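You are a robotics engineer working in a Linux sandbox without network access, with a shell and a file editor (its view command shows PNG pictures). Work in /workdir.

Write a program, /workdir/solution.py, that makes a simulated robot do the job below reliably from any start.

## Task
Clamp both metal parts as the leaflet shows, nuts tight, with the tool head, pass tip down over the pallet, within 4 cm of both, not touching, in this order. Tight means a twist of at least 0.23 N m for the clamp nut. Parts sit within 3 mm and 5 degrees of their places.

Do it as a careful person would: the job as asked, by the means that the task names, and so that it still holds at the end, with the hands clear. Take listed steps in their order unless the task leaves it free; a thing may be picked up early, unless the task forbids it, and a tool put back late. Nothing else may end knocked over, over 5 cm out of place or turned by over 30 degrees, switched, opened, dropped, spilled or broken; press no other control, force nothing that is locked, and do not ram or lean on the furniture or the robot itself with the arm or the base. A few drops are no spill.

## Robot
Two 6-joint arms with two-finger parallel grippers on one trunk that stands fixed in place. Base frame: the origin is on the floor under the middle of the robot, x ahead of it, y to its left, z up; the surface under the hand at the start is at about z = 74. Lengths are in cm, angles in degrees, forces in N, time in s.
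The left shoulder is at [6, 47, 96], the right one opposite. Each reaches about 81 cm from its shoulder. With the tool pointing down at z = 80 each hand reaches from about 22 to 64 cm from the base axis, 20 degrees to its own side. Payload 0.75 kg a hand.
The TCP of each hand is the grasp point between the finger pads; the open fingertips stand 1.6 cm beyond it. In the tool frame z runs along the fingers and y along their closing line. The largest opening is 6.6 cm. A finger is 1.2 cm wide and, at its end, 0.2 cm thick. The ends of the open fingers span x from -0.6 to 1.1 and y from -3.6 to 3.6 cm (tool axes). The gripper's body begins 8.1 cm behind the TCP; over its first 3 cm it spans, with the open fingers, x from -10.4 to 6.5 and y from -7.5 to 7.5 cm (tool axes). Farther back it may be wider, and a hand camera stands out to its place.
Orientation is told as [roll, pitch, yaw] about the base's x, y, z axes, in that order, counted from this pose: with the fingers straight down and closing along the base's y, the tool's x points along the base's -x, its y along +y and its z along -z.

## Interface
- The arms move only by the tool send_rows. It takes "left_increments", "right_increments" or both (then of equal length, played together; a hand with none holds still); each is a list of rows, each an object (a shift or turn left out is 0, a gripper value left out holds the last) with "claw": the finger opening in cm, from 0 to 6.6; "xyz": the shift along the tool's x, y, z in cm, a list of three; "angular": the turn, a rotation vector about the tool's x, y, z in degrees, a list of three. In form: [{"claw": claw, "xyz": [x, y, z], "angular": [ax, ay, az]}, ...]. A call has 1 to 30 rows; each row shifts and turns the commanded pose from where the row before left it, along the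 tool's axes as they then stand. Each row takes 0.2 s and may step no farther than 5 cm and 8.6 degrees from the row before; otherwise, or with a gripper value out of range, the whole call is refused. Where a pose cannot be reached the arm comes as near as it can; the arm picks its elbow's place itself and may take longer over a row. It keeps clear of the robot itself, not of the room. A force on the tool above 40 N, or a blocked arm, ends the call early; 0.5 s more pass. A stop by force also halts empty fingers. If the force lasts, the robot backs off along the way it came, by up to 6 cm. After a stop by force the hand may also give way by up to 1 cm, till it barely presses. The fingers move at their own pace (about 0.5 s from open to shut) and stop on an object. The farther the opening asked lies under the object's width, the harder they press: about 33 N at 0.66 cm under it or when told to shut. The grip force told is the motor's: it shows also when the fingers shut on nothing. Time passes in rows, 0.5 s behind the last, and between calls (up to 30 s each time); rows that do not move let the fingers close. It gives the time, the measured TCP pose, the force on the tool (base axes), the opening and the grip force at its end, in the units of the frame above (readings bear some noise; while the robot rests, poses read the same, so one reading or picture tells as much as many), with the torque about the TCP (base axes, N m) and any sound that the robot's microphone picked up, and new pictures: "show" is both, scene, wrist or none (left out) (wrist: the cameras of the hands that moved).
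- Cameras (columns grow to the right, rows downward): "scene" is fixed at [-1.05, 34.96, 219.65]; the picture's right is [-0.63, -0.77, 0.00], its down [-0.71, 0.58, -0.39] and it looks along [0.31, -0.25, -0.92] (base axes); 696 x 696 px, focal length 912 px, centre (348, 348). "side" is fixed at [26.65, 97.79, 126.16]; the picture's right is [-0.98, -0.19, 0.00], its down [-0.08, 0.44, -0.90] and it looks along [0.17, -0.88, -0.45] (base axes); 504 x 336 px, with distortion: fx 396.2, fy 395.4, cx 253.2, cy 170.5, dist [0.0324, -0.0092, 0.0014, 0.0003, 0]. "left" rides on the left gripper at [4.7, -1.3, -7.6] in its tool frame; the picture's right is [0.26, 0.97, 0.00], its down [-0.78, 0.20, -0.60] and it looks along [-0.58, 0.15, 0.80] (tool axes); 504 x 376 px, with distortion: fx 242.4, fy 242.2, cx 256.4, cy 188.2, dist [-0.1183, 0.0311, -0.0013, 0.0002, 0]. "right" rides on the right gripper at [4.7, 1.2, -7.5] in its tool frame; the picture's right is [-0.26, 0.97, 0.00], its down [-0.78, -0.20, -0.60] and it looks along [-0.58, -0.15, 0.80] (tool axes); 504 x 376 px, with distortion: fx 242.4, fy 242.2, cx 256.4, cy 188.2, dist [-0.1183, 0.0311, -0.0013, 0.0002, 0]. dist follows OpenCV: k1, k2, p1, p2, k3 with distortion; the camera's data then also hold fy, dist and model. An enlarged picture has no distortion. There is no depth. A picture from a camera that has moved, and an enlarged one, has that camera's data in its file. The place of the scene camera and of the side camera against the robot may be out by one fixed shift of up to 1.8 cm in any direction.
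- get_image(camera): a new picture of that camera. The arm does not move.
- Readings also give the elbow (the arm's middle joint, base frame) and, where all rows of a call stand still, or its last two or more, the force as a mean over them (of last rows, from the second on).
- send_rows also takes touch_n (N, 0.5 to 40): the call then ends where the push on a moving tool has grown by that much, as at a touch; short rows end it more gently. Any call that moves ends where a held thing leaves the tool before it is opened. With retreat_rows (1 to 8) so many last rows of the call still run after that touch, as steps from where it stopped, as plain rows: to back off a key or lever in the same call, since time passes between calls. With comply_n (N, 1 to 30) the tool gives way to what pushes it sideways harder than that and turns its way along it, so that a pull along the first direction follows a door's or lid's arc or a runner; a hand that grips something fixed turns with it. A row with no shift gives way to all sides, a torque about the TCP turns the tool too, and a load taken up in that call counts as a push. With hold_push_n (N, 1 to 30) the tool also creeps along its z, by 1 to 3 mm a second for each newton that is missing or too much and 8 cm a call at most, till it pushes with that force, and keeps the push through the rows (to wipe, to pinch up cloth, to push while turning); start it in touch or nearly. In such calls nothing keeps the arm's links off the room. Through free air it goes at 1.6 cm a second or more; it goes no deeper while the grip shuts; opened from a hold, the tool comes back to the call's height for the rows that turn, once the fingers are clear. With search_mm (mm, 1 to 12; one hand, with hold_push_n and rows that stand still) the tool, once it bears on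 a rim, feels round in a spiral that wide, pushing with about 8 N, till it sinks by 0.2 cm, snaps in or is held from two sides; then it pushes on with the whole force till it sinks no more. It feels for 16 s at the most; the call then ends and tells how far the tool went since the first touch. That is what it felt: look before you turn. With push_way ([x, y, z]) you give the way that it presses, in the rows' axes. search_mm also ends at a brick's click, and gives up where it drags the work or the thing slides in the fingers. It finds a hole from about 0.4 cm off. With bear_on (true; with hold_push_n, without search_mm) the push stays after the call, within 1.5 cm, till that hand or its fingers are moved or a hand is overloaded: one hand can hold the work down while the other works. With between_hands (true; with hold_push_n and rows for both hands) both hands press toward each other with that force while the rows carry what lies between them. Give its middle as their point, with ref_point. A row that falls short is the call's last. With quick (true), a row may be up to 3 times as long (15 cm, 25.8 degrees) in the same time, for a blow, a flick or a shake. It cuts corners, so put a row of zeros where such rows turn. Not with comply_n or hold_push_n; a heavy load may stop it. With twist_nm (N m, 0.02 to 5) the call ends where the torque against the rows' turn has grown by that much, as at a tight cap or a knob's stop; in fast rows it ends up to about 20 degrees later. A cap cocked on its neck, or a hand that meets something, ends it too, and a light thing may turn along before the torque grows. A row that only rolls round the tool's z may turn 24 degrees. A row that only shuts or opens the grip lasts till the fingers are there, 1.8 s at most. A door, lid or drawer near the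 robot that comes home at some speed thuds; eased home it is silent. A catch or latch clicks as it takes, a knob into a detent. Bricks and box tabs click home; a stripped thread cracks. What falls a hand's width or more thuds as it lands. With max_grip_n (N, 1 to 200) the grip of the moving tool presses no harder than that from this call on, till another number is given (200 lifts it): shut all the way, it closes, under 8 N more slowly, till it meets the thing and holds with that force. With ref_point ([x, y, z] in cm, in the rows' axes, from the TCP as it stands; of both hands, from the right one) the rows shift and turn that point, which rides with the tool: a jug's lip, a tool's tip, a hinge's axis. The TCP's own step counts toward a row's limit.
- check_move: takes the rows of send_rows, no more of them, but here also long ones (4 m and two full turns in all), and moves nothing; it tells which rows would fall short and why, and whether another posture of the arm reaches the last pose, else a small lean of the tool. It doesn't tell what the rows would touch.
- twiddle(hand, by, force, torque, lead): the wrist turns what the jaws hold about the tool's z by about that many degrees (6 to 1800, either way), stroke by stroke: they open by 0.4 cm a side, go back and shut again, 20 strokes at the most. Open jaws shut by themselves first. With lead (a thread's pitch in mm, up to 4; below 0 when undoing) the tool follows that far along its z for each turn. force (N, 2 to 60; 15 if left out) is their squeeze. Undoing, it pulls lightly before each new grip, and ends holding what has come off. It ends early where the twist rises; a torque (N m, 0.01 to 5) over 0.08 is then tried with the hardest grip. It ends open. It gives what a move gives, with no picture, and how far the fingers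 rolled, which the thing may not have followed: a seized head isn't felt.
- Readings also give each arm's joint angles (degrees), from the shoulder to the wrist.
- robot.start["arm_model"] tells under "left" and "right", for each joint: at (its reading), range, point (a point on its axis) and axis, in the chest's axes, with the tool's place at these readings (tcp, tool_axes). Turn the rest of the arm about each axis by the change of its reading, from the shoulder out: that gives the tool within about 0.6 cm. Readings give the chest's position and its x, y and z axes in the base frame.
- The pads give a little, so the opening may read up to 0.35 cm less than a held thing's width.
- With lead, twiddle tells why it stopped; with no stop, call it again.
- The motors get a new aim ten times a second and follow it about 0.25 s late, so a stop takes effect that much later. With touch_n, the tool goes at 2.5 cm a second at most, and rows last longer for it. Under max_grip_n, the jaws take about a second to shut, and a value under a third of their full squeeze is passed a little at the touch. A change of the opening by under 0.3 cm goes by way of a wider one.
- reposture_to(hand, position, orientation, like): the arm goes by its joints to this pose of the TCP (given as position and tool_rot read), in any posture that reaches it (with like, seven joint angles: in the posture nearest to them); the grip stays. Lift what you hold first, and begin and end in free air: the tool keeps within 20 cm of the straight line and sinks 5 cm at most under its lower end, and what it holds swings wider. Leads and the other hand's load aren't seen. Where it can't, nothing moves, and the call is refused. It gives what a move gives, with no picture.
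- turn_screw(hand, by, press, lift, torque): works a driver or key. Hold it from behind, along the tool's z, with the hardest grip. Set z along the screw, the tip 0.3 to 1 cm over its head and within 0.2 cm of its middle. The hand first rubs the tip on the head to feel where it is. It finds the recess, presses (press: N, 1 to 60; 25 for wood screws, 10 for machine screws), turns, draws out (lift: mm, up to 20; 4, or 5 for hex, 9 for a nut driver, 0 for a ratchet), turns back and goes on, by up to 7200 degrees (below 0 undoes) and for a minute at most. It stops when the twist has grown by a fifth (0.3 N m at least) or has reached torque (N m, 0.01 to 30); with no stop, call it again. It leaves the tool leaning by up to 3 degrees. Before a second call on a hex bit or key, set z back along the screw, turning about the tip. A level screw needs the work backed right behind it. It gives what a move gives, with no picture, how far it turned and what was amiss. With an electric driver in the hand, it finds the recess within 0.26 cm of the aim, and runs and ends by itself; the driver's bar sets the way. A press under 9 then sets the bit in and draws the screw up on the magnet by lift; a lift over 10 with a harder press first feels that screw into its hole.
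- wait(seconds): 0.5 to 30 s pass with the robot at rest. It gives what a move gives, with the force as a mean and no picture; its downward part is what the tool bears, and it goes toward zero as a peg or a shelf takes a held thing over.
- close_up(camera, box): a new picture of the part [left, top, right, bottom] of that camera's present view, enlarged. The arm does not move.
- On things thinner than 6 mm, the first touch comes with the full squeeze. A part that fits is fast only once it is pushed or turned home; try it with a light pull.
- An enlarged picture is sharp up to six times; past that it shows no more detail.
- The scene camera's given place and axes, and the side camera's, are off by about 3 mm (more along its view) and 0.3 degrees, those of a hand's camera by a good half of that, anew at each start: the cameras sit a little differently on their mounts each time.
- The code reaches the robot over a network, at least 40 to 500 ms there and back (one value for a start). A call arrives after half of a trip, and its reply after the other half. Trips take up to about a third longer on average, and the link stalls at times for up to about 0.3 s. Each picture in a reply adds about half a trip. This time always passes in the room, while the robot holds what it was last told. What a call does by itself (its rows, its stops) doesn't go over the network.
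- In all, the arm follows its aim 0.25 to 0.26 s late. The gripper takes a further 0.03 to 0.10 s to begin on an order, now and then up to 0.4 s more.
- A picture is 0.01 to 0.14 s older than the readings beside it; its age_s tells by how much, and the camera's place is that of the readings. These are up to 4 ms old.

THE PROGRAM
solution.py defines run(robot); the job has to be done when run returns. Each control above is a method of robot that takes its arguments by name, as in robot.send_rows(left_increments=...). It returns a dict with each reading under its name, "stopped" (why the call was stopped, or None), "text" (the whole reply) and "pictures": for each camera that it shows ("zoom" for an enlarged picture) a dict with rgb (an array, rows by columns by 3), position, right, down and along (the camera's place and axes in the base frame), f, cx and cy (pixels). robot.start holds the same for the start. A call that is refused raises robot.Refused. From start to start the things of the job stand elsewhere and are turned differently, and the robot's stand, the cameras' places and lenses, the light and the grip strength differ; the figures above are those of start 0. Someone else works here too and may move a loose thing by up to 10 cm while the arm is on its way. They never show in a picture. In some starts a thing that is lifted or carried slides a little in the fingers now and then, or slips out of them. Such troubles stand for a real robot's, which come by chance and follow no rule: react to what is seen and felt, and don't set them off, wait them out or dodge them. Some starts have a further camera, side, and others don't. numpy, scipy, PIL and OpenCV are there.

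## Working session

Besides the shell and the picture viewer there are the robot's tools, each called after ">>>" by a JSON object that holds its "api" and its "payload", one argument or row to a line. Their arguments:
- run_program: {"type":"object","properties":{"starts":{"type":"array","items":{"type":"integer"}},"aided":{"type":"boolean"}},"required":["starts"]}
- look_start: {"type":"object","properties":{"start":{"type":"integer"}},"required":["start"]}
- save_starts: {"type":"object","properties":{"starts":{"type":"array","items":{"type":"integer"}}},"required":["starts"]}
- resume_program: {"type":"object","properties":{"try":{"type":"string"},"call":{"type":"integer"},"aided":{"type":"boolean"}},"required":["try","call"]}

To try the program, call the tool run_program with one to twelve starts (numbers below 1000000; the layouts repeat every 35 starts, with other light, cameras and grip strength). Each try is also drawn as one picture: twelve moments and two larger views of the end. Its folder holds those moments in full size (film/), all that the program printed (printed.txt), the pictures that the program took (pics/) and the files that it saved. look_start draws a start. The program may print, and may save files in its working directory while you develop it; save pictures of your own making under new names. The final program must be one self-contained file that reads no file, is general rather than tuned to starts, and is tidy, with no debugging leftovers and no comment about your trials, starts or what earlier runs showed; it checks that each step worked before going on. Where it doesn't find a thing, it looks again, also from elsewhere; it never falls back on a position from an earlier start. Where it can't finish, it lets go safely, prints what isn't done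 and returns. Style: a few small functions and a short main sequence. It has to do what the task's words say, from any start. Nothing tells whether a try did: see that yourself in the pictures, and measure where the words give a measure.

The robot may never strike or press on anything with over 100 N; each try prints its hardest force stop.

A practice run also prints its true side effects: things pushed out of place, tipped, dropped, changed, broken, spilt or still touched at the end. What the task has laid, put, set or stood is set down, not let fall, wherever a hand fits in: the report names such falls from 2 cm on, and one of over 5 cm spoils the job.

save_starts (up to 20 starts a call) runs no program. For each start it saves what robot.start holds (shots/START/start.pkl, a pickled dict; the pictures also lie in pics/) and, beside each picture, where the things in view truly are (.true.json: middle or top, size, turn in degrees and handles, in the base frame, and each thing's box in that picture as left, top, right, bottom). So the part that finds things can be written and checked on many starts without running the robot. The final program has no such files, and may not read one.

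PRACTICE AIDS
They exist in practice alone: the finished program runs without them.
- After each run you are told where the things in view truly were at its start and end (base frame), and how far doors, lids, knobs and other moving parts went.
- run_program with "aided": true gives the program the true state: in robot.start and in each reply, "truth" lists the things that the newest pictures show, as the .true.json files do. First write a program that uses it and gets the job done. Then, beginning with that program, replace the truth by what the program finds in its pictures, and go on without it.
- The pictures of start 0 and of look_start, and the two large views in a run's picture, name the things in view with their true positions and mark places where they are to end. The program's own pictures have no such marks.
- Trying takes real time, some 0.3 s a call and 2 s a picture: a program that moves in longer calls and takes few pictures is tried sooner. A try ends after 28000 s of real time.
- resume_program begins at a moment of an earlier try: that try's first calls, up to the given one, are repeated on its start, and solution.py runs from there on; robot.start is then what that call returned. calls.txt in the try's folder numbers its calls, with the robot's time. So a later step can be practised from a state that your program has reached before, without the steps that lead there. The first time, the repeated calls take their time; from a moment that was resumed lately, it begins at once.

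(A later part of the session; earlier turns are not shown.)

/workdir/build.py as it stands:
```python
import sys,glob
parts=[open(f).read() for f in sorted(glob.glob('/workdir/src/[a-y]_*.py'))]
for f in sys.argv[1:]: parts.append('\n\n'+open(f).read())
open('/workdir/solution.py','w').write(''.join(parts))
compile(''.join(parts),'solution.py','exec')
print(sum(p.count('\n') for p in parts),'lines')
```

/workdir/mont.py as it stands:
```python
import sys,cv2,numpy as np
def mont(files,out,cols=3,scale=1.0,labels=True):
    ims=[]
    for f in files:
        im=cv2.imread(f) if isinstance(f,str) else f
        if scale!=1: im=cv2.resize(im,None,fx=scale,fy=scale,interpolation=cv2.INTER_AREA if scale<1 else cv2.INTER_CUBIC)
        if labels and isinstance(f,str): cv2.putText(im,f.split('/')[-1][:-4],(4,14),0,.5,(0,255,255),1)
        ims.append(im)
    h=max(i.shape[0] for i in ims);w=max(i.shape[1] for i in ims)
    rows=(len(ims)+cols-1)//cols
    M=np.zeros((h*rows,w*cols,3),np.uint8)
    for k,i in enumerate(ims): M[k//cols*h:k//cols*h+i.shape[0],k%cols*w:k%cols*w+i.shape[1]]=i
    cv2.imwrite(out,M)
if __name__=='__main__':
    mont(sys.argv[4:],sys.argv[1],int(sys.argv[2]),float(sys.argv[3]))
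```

View /workdir/view/a.png

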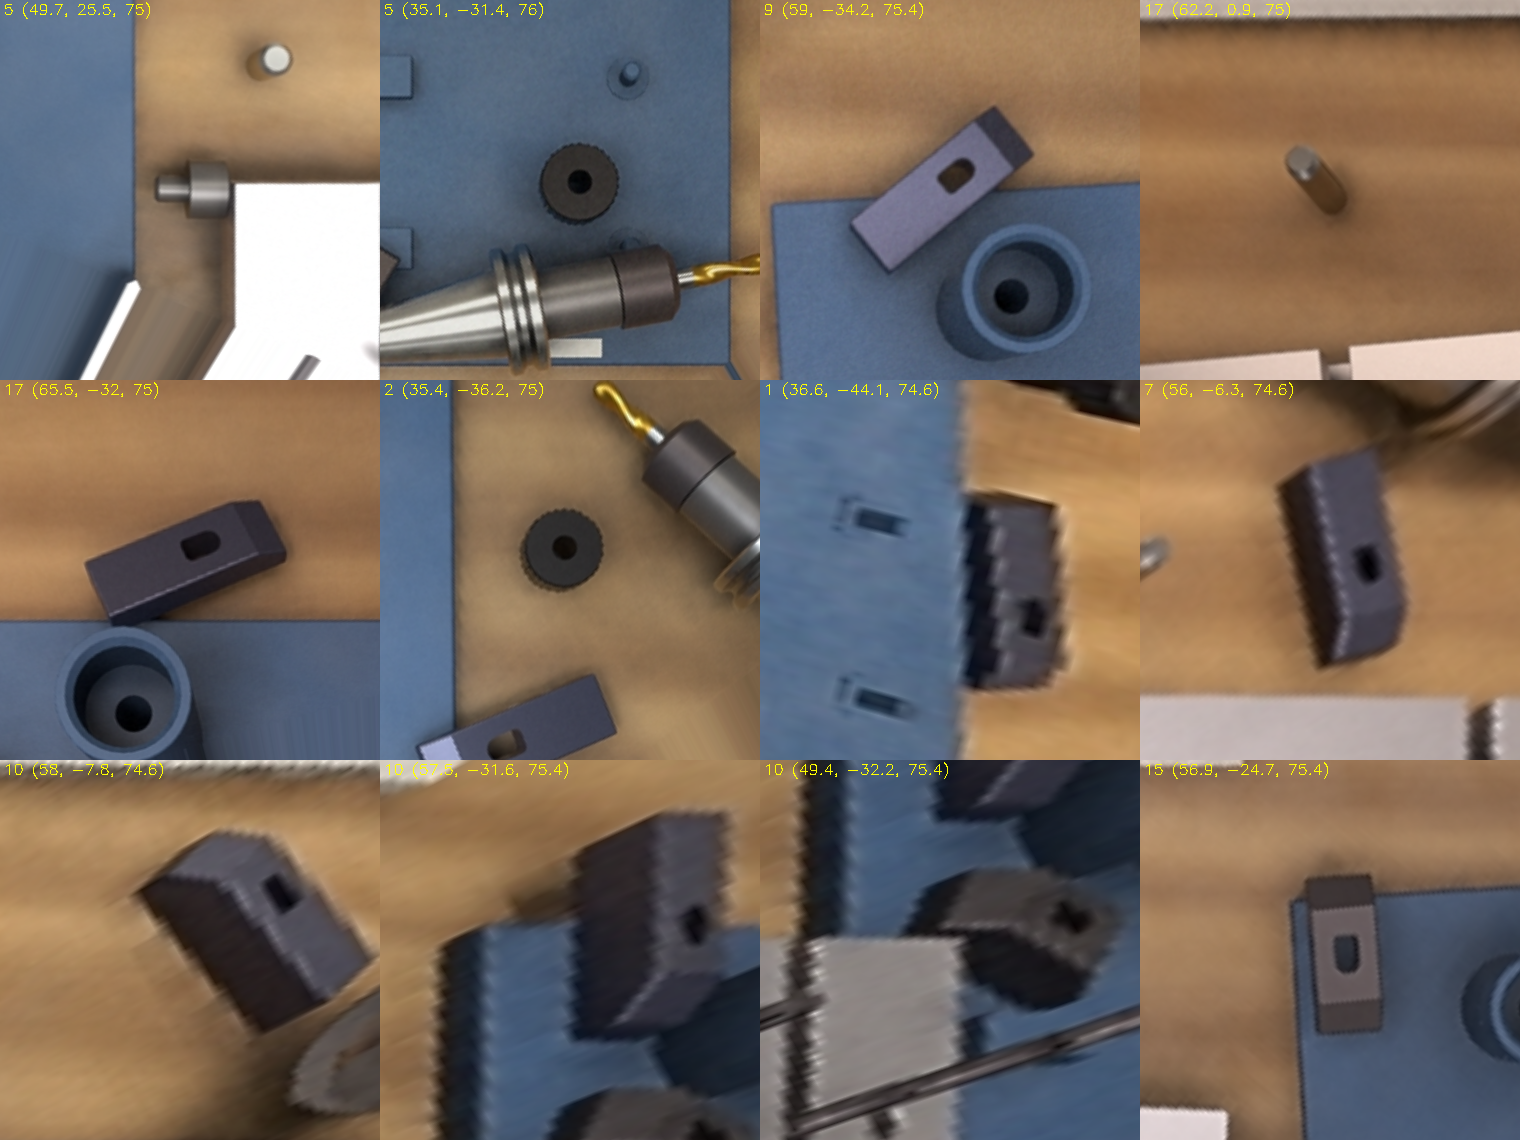

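```bash
cd /workdir; wc -l src/*.py exp/*.py dev.py mock.py build.py
```

```text
  109 src/a_geometry.py
   70 src/a_z_note.py
   78 src/b_shape.py
  116 src/c_models.py
  204 src/d_view.py
  204 src/e_arm.py
  152 src/f_bench.py
   96 src/g_pallet.py
   79 src/h_kinds.py
  100 src/i_plan.py
   38 exp/cal.py
   55 exp/fric.py
    9 exp/steps.py
   13 exp/truth.py
   49 dev.py
  107 mock.py
    6 build.py
 1485 total
```

```bash
cd /workdir; cat src/a_geometry.py src/a_z_note.py src/b_shape.py src/c_models.py
```

```text
"""Set up a machining pallet as its leaflet shows, then pass the tool head over it.

The hand cameras do all the measuring: drawn models of the pallet and the parts are fitted to the edges in
their pictures. Lengths are in cm, angles in degrees, and a pose is a 4 x 4 matrix or a stack of them.
"""
import copy
import itertools
from dataclasses import dataclass, field

import cv2
import numpy as np
from scipy.spatial import ConvexHull
from scipy.spatial.transform import Rotation

cv2.setNumThreads(1)
TABLE = 74.0
UP = np.array([0.0, 0.0, 1.0])


class Failed(Exception):
    """A step did not work."""


# ---------------------------------------------------------------- poses

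def stack(*parts):
    return np.stack(np.broadcast_arrays(*parts), -1).astype(float)


def pose(position=(0, 0, 0), rotation=np.eye(3)):
    matrix = np.zeros(np.broadcast_shapes(np.shape(position)[:-1], np.shape(rotation)[:-2]) + (4, 4))
    matrix[..., :3, :3], matrix[..., :3, 3], matrix[..., 3, 3] = rotation, position, 1
    return matrix


def shift(x=0.0, y=0.0, z=0.0):
    return pose(stack(x, y, z))


def turn(x=0.0, y=0.0, z=0.0):
    """The pose that turns by this rotation vector."""
    vector = np.radians(stack(x, y, z))
    return pose(rotation=Rotation.from_rotvec(vector.reshape(-1, 3)).as_matrix().reshape(vector.shape + (3,)))


def turn_of(matrix):
    vectors = Rotation.from_matrix(matrix[..., :3, :3].reshape(-1, 3, 3)).as_rotvec()
    return np.degrees(vectors).reshape(matrix.shape[:-2] + (3,))


def spot(matrix):
    return matrix[..., :3, 3]


def axis(matrix, index):
    return matrix[..., :3, index]


def inverse(matrix):
    return pose(rotation=np.swapaxes(matrix[..., :3, :3], -1, -2)) @ pose(-spot(matrix))


def apply(matrix, points):
    points = np.asarray(points, float)
    return points @ np.swapaxes(matrix[..., :3, :3], -1, -2) + (spot(matrix)[..., None, :] if points.ndim > 1
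                                                                else spot(matrix))


def about(pivot, motion):
    """The motion (three shifts, three turns) taken about a pivot."""
    return pose(pivot + motion[..., :3]) @ turn(*np.moveaxis(motion[..., 3:], -1, 0)) @ pose(-pivot)


def blend(start, end, shares):
    """Poses on the straight way from one pose to another."""
    motion = np.r_[spot(end) - spot(start), turn_of(end @ inverse(start))]
    return about(spot(start), np.outer(shares, motion)) @ start


def length(vectors):
    return np.linalg.norm(vectors, axis=-1)


def unit(vectors):
    return np.asarray(vectors, float) / np.maximum(length(vectors), 1e-9)[..., None]


def dot(a, b):
    return np.sum(a * b, -1)


def angle(a, b):
    return np.degrees(np.arccos(np.clip(dot(unit(a), unit(b)), -1, 1)))


def heading(vector):
    return np.degrees(np.arctan2(vector[..., 1], vector[..., 0]))


def wrap(degrees):
    return (degrees + 180) % 360 - 180


def distance(a, b):
    return length(spot(a) - spot(b))


def turn_between(a, b):
    return length(turn_of(inverse(a) @ b))


# DEV-BEGIN
import os, pickle, time, sys, types, traceback
__name__ = 'sol'
NOTES = {'n': 0, 'calls': 0, 't': 0.0}


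def note(*words, view=None, items=()):
    def text(w):
        if isinstance(w, np.ndarray):
            return np.array2string(w, precision=2, suppress_small=True, floatmode='fixed')
        return f'{w:.2f}' if isinstance(w, (float, np.floating)) else str(w)
    tag = ''
    if view is not None and not os.environ.get('NOPICS'):
        NOTES['n'] += 1
        tag = f' #{NOTES["n"]}'
        im = np.ascontiguousarray(view.rgb[:, :, ::-1])
        for k, (sh, pl) in enumerate(items):
            for p in view.edges(sh, pl)[1]:
                cv2.circle(im, tuple(int(round(c)) for c in p * 16), 9, [(0, 255, 0), (0, 0, 255), (255, 255, 0)][k % 3], -1, cv2.LINE_AA, 4)
        cv2.putText(im, f'{NOTES["n"]} {words[0]} {text(words[1]) if len(words) > 1 else ""}', (3, 14), 0, .5, (0, 255, 255))
        os.makedirs('dbg', exist_ok=True)
        cv2.imwrite(f'dbg/{NOTES["n"]:03d}.jpg', im, [cv2.IMWRITE_JPEG_QUALITY, 90])
        pickle.dump(dict(png=cv2.imencode('.png', view.rgb)[1], f=view.f, centre=view.centre, camera=view.camera, blockers=view.blockers, items=items, words=words), open(f'dbg/{NOTES["n"]:03d}.pkl', 'wb')) if NOTES.get('keep') else None
    with open('log.txt', 'a') as f:
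        f.write(f'[{NOTES["calls"]} {NOTES["t"]:.0f}s] ' + ' '.join(text(w) for w in words) + tag + '\n')


class Recorder:
    def __init__(self, robot):
        self.robot, self.start, self.Refused = robot, robot.start, robot.Refused
        self.file = open('calls.pkl', 'wb')
        self.dump('start', {}, robot.start)

    def dump(self, name, kw, reply):
        slim = dict(reply)
        slim['pictures'] = {k: dict(v, rgb=cv2.imencode('.png', v['rgb'])[1]) for k, v in reply.get('pictures', {}).items()}
        pickle.dump((name, kw, slim), self.file)
        self.file.flush()

    def __getattr__(self, name):
        def call(**kw):
            reply = getattr(self.robot, name)(**kw)
            NOTES['calls'] += 1
            NOTES['t'] = reply.get('time_s', NOTES['t'])
            self.dump(name, kw, reply)
            return reply
        return call


def publish():
    module = types.ModuleType('sol')
    module.__dict__.update(globals())
    sys.modules['sol'] = module


def guarded(function):
    def run(robot):
        publish()
        open('log.txt', 'w').close()
        start = time.process_time()
        try:
            function(Recorder(robot))
        except Exception as error:
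            note(traceback.format_exc())
            print('ERR', repr(error)[:100])
        note('cpu', time.process_time() - start)
    return run
# DEV-END


# ---------------------------------------------------------------- shapes

class Shape:
    """A rigid thing, made of convex solids, with the edges that a camera can see on it."""

    def __init__(self, spacing=0.25):
        self.spacing = spacing
        self.points, self.tangents = np.zeros((0, 3)), np.zeros((0, 3))
        self.cones, self.solids, self.corners = [], [], []

    def _edge(self, points, tangents):
        self.points = np.vstack([self.points, points])
        self.tangents = np.vstack([self.tangents, np.broadcast_to(unit(tangents), points.shape)])
        return self

    def line(self, *corners, closed=False):
        corners = np.array(corners + corners[:closed], float)
        for a, b in zip(corners, corners[1:]):
            count = max(1, round(np.linalg.norm(b - a) / self.spacing))
            self._edge(a + (b - a) * ((np.arange(count) + 0.5) / count)[:, None], b - a)
        return self

    def ring(self, radius, z, x=0.0, y=0.0):
        a = np.linspace(0, 2 * np.pi, max(14, round(2 * np.pi * radius / self.spacing)), endpoint=False)
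        return self._edge(stack(x + radius * np.cos(a), y + radius * np.sin(a), z), stack(-np.sin(a), np.cos(a), 0))

    def solid(self, corners):
        corners = np.array(corners, float)
        self.corners.append(corners)
        self.solids.append(np.unique(ConvexHull(corners).equations.round(4), axis=0))
        return self

    def box(self, xs, ys, zs):
        return self.solid(list(itertools.product(xs, ys, zs)))

    def cone(self, r0, z0, r1, z1, x=0.0, y=0.0, outline=True):
        a = np.linspace(0, 2 * np.pi, 16, endpoint=False)
        if outline:
            self.cones.append((r0, z0, r1, z1, x, y))
        return self.solid(np.vstack([stack(x + r * np.cos(a), y + r * np.sin(a), z) for r, z in ((r0, z0), (r1, z1))]))

    def hides(self, points, eye, margin=-0.02):
        """Which of the points the shape hides from the eye."""
        hidden = np.zeros(len(points), bool)
        for planes in self.solids:
            start = points @ planes[:, :3].T + planes[:, 3] - margin
            rate = (planes[:, :3] @ eye + planes[:, 3] - margin) - start
            with np.errstate(divide='ignore', invalid='ignore'):
                at = -start / rate
            enters = np.where(rate < 0, at, 0).max(1, initial=0)
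            leaves = np.where(rate >= 0, at, 1).min(1, initial=1)
            hidden |= enters < leaves
        return hidden

    def extent(self):
        return np.vstack(self.corners)

    def gap(self, points):
        """About how far each point lies outside the shape."""
        return np.min([(points @ planes[:, :3].T + planes[:, 3]).max(1) for planes in self.solids], axis=0)

    def edges(self, eye):
        """Points and directions of the edges and outlines that show from the eye."""
        points, tangents = [self.points], [self.tangents]
        for r0, z0, r1, z1, x, y in self.cones:
            dx, dy, dz = eye - (x, y, z0)
            cosine = (r0 + (r1 - r0) / (z1 - z0) * dz) / max(np.hypot(dx, dy), 1e-6)
            if abs(cosine) < 1:
                count = max(2, round((z1 - z0) / self.spacing))
                for a in np.arctan2(dy, dx) + np.arccos(cosine) * np.array([-1, 1]):
                    low, high = (stack(x + r * np.cos(a), y + r * np.sin(a), z) for r, z in ((r0, z0), (r1, z1)))
                    points.append(low + (high - low) * ((np.arange(count) + 0.5) / count)[:, None])
                    tangents.append(np.tile(unit(high - low), (count, 1)))
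        points, tangents = np.vstack(points), np.vstack(tangents)
        shown = ~self.hides(points, eye)
        return points[shown], tangents[shown]


# ---------------------------------------------------------------- the things of the job

BOARD, DECK, STUD_TOP, LEDGE = 0.8, 3.0, 7.6, 1.4
STUDS, PIN_HOLES, POST_HOLES, HUB_PIN, INSERT_MIDDLE = (-13.7, 2.1, 13.7), (-8.8, -2.8), (-16.7, 16.7), 7.9, -5.8


def pallet_shape():
    shape = Shape(0.4)
    ends = [-19.2, *(x + side for x in STUDS for side in (-0.52, 0.52)), 19.2]
    for x0, x1 in zip(ends[::2], ends[1::2]):
        shape.box((x0, x1), (-6.5, 6.5), (0, DECK))
        shape.line((x0, -6.5, DECK), (x1, -6.5, DECK), (x1, 6.5, DECK), (x0, 6.5, DECK), closed=True)
    shape.spacing = 0.2
    for x in PIN_HOLES + POST_HOLES:
        shape.ring(0.65 if x in PIN_HOLES else 0.55, DECK, x)
    for x in STUDS:
        shape.cone(0.39, DECK, 0.39, STUD_TOP - 0.15, x).ring(0.3, STUD_TOP, x)
    return shape.cone(0.8, DECK, 0.8, DECK + 1.05, HUB_PIN).ring(0.65, DECK + 1.2, HUB_PIN)


def pin_shape():
    shape = Shape(0.12).cone(0.6, 0.18, 0.6, 2.42).ring(0.6, 0.18).ring(0.6, 2.42).ring(0.42, 0).ring(0.42, 2.6)
    return shape.cone(0.42, 0, 0.6, 0.18, outline=False).cone(0.6, 2.42, 0.42, 2.6, outline=False)


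def post_shape():
    shape = Shape(0.15).cone(1.1, 1.2, 1.1, 2.52).ring(1.1, 1.2).ring(1.1, 2.52).ring(1.02, 2.6)
    return shape.cone(0.5, 0.15, 0.5, 1.2).ring(0.5, 0.15).ring(0.35, 0).cone(0.35, 0, 0.5, 0.15, outline=False)


def nut_shape():
    shape = Shape(0.15).cone(1.39, 1.4, 1.39, 2.55).ring(1.37, 1.45).ring(1.37, 2.55).ring(0.43, 2.6)
    return shape.cone(0.85, 0, 0.85, 1.4).ring(0.85, 0.03).ring(0.45, 0)


def hub_shape():
    shape = Shape(0.3).cone(4.2, 0, 4.2, 1.34).ring(4.2, 0).ring(4.17, 1.37)
    return shape.cone(2.6, LEDGE, 2.6, 3.7).ring(2.6, 3.7).ring(2.5, 3.8).ring(2.1, 3.8)


def insert_shape():
    shape = Shape(0.3).box((-6.3, 6.3), (-2.7, 2.7), (0, LEDGE))
    arc = [(y, 2.75 - 0.75 * (y / 2.7) ** 2) for y in np.linspace(-2.7, 2.7, 7)]
    shape.solid([(x, y, z) for x in (-4.5, 4.5) for y, z in arc + [(-2.7, LEDGE), (2.7, LEDGE)]])
    shape.solid([(x, y * side, z) for x in (-4.0, 4.0) for side in (-1, 1) for y, z in ((2.5, 2), (2, 3.2), (0.7, 3.7))])
    shape.line((-6.3, -2.7, 0), (6.3, -2.7, 0), (6.3, 2.7, 0), (-6.3, 2.7, 0), closed=True)
    for s in (-1, 1):
        shape.line((4.5 * s, -2.7, LEDGE), (6.3 * s, -2.7, LEDGE), (6.3 * s, 2.7, LEDGE), (4.5 * s, 2.7, LEDGE))
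        shape.line(*((4.5 * s, y, z) for y, z in arc)).line((-4.5, 2.7 * s, 2), (4.5, 2.7 * s, 2))
        for y in (-2.7, 2.7):
            shape.line((6.3 * s, y, 0), (6.3 * s, y, LEDGE))
    return shape


def strap_shape(tail):
    """A strap with its slot at the origin and its nose along x; the short one has a nose at both ends."""
    back = [(-tail, 1.2)] if tail > 3 else [(-1.6, 1.2), (-tail, 0.55)]
    side = [(-tail, 0), (2.9, 0), (2.9, 0.55), (1.6, 1.2)] + back
    shape = Shape(0.2).solid([(x, y, z) for x, z in side for y in (-1.2, 1.2)])
    for y in (-1.2, 1.2):
        shape.line(*((x, y, z) for x, z in side), closed=True)
    for x, z in side:
        shape.line((x, -1.2, z), (x, 1.2, z))
    quarter = [(0.66, 0.17), (0.57, 0.39), (0.35, 0.48)]
    half = quarter + [(-x, y) for x, y in quarter[::-1]]
    for z in (0, 1.2):
        shape.line(*((x * s, y * s, z) for s in (1, -1) for x, y in half), closed=True)
    return shape


def tool_shape():
    """The tool head with its tip at the origin."""
    shape = Shape(0.25).cone(0.38, 0.1, 0.4, 3.5).cone(1.4, 3.8, 1.4, 5.5).cone(1.25, 5.5, 1.25, 8.2)
    shape.cone(2.3, 8.2, 2.3, 9.7).cone(1.59, 9.7, 0.89, 14.5)
    return shape.ring(1.4, 3.8).ring(1.4, 5.5).ring(2.3, 8.25).ring(2.3, 9.65).ring(0.89, 14.5)


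def board_shape(for_clamps):
    """One of the two blue boards with its holders; its label is at the end of least y."""
    shape = Shape(0.6).box((-10, 10), (-15, 15), (0, BOARD))
    shape.line((-10, -15, BOARD), (10, -15, BOARD), (10, 15, BOARD), (-10, 15, BOARD), closed=True)
    shape.spacing = 0.25
    posts = [(1.05, 2.0, *at) for at in ((-6.2, 11.5), (-6.2, 5), (-1.2, -10.5), (4.8, -10.5))]
    if for_clamps:
        posts = [(2.05, 6.6, -2, 10.5)] + [(0.35, 1.8, 6, y) for y in (2.5, -4, -10.5)]
        for y in (2.5, -4, -10.5):
            shape.box((-6.2, -2.2), (y - 0.8, y + 0.8), (BOARD, 1.2))
            shape.line((-6.2, y - 0.8, 1.2), (-2.2, y - 0.8, 1.2), (-2.2, y + 0.8, 1.2), (-6.2, y + 0.8, 1.2), closed=True)
    for radius, top, x, y in posts:
        shape.cone(radius, BOARD, radius, top, x, y).ring(radius, top, x, y)
    return shape


def leaflet_shape():
    """The leaflet, with the middle of its front foot at the origin."""
    shape = Shape(0.6).solid([(x, y, z) for x, z in ((0, 0), (14.8, 26.5), (19.3, 0)) for y in (-21, 21)])
    return shape.line((14.8, -21, 26.5), (0, -21, 0), (0, 21, 0), (14.8, 21, 26.5))


def finger_section(width, back):
    """The corners of both fingers' cross-sections this far behind their tips, in the tool's frame."""
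    inner, outer, far = width / 2 + 0.098 * back, width / 2 + 0.17 + 0.448 * min(back, 5.5), -0.2 - 0.357 * back
    return np.array([[(x, y * side, 1.6 - back) for x, y in
                      ((far, inner), (0.8 + 0.3 * back, inner), (0.8 + 0.195 * back, outer), (far, outer))]
                     for side in (-1, 1)])


def hand_shape(width):
    shape = Shape(0.1)
    for tip, middle, wide, root in zip(*(finger_section(width, back) for back in (0, 3, 5.5, 8))):
        shape.solid([*tip, *wide, *root]).line(*tip, closed=True)
        for a, b in zip(tip, middle):
            shape.line(a, b)
    return shape
```

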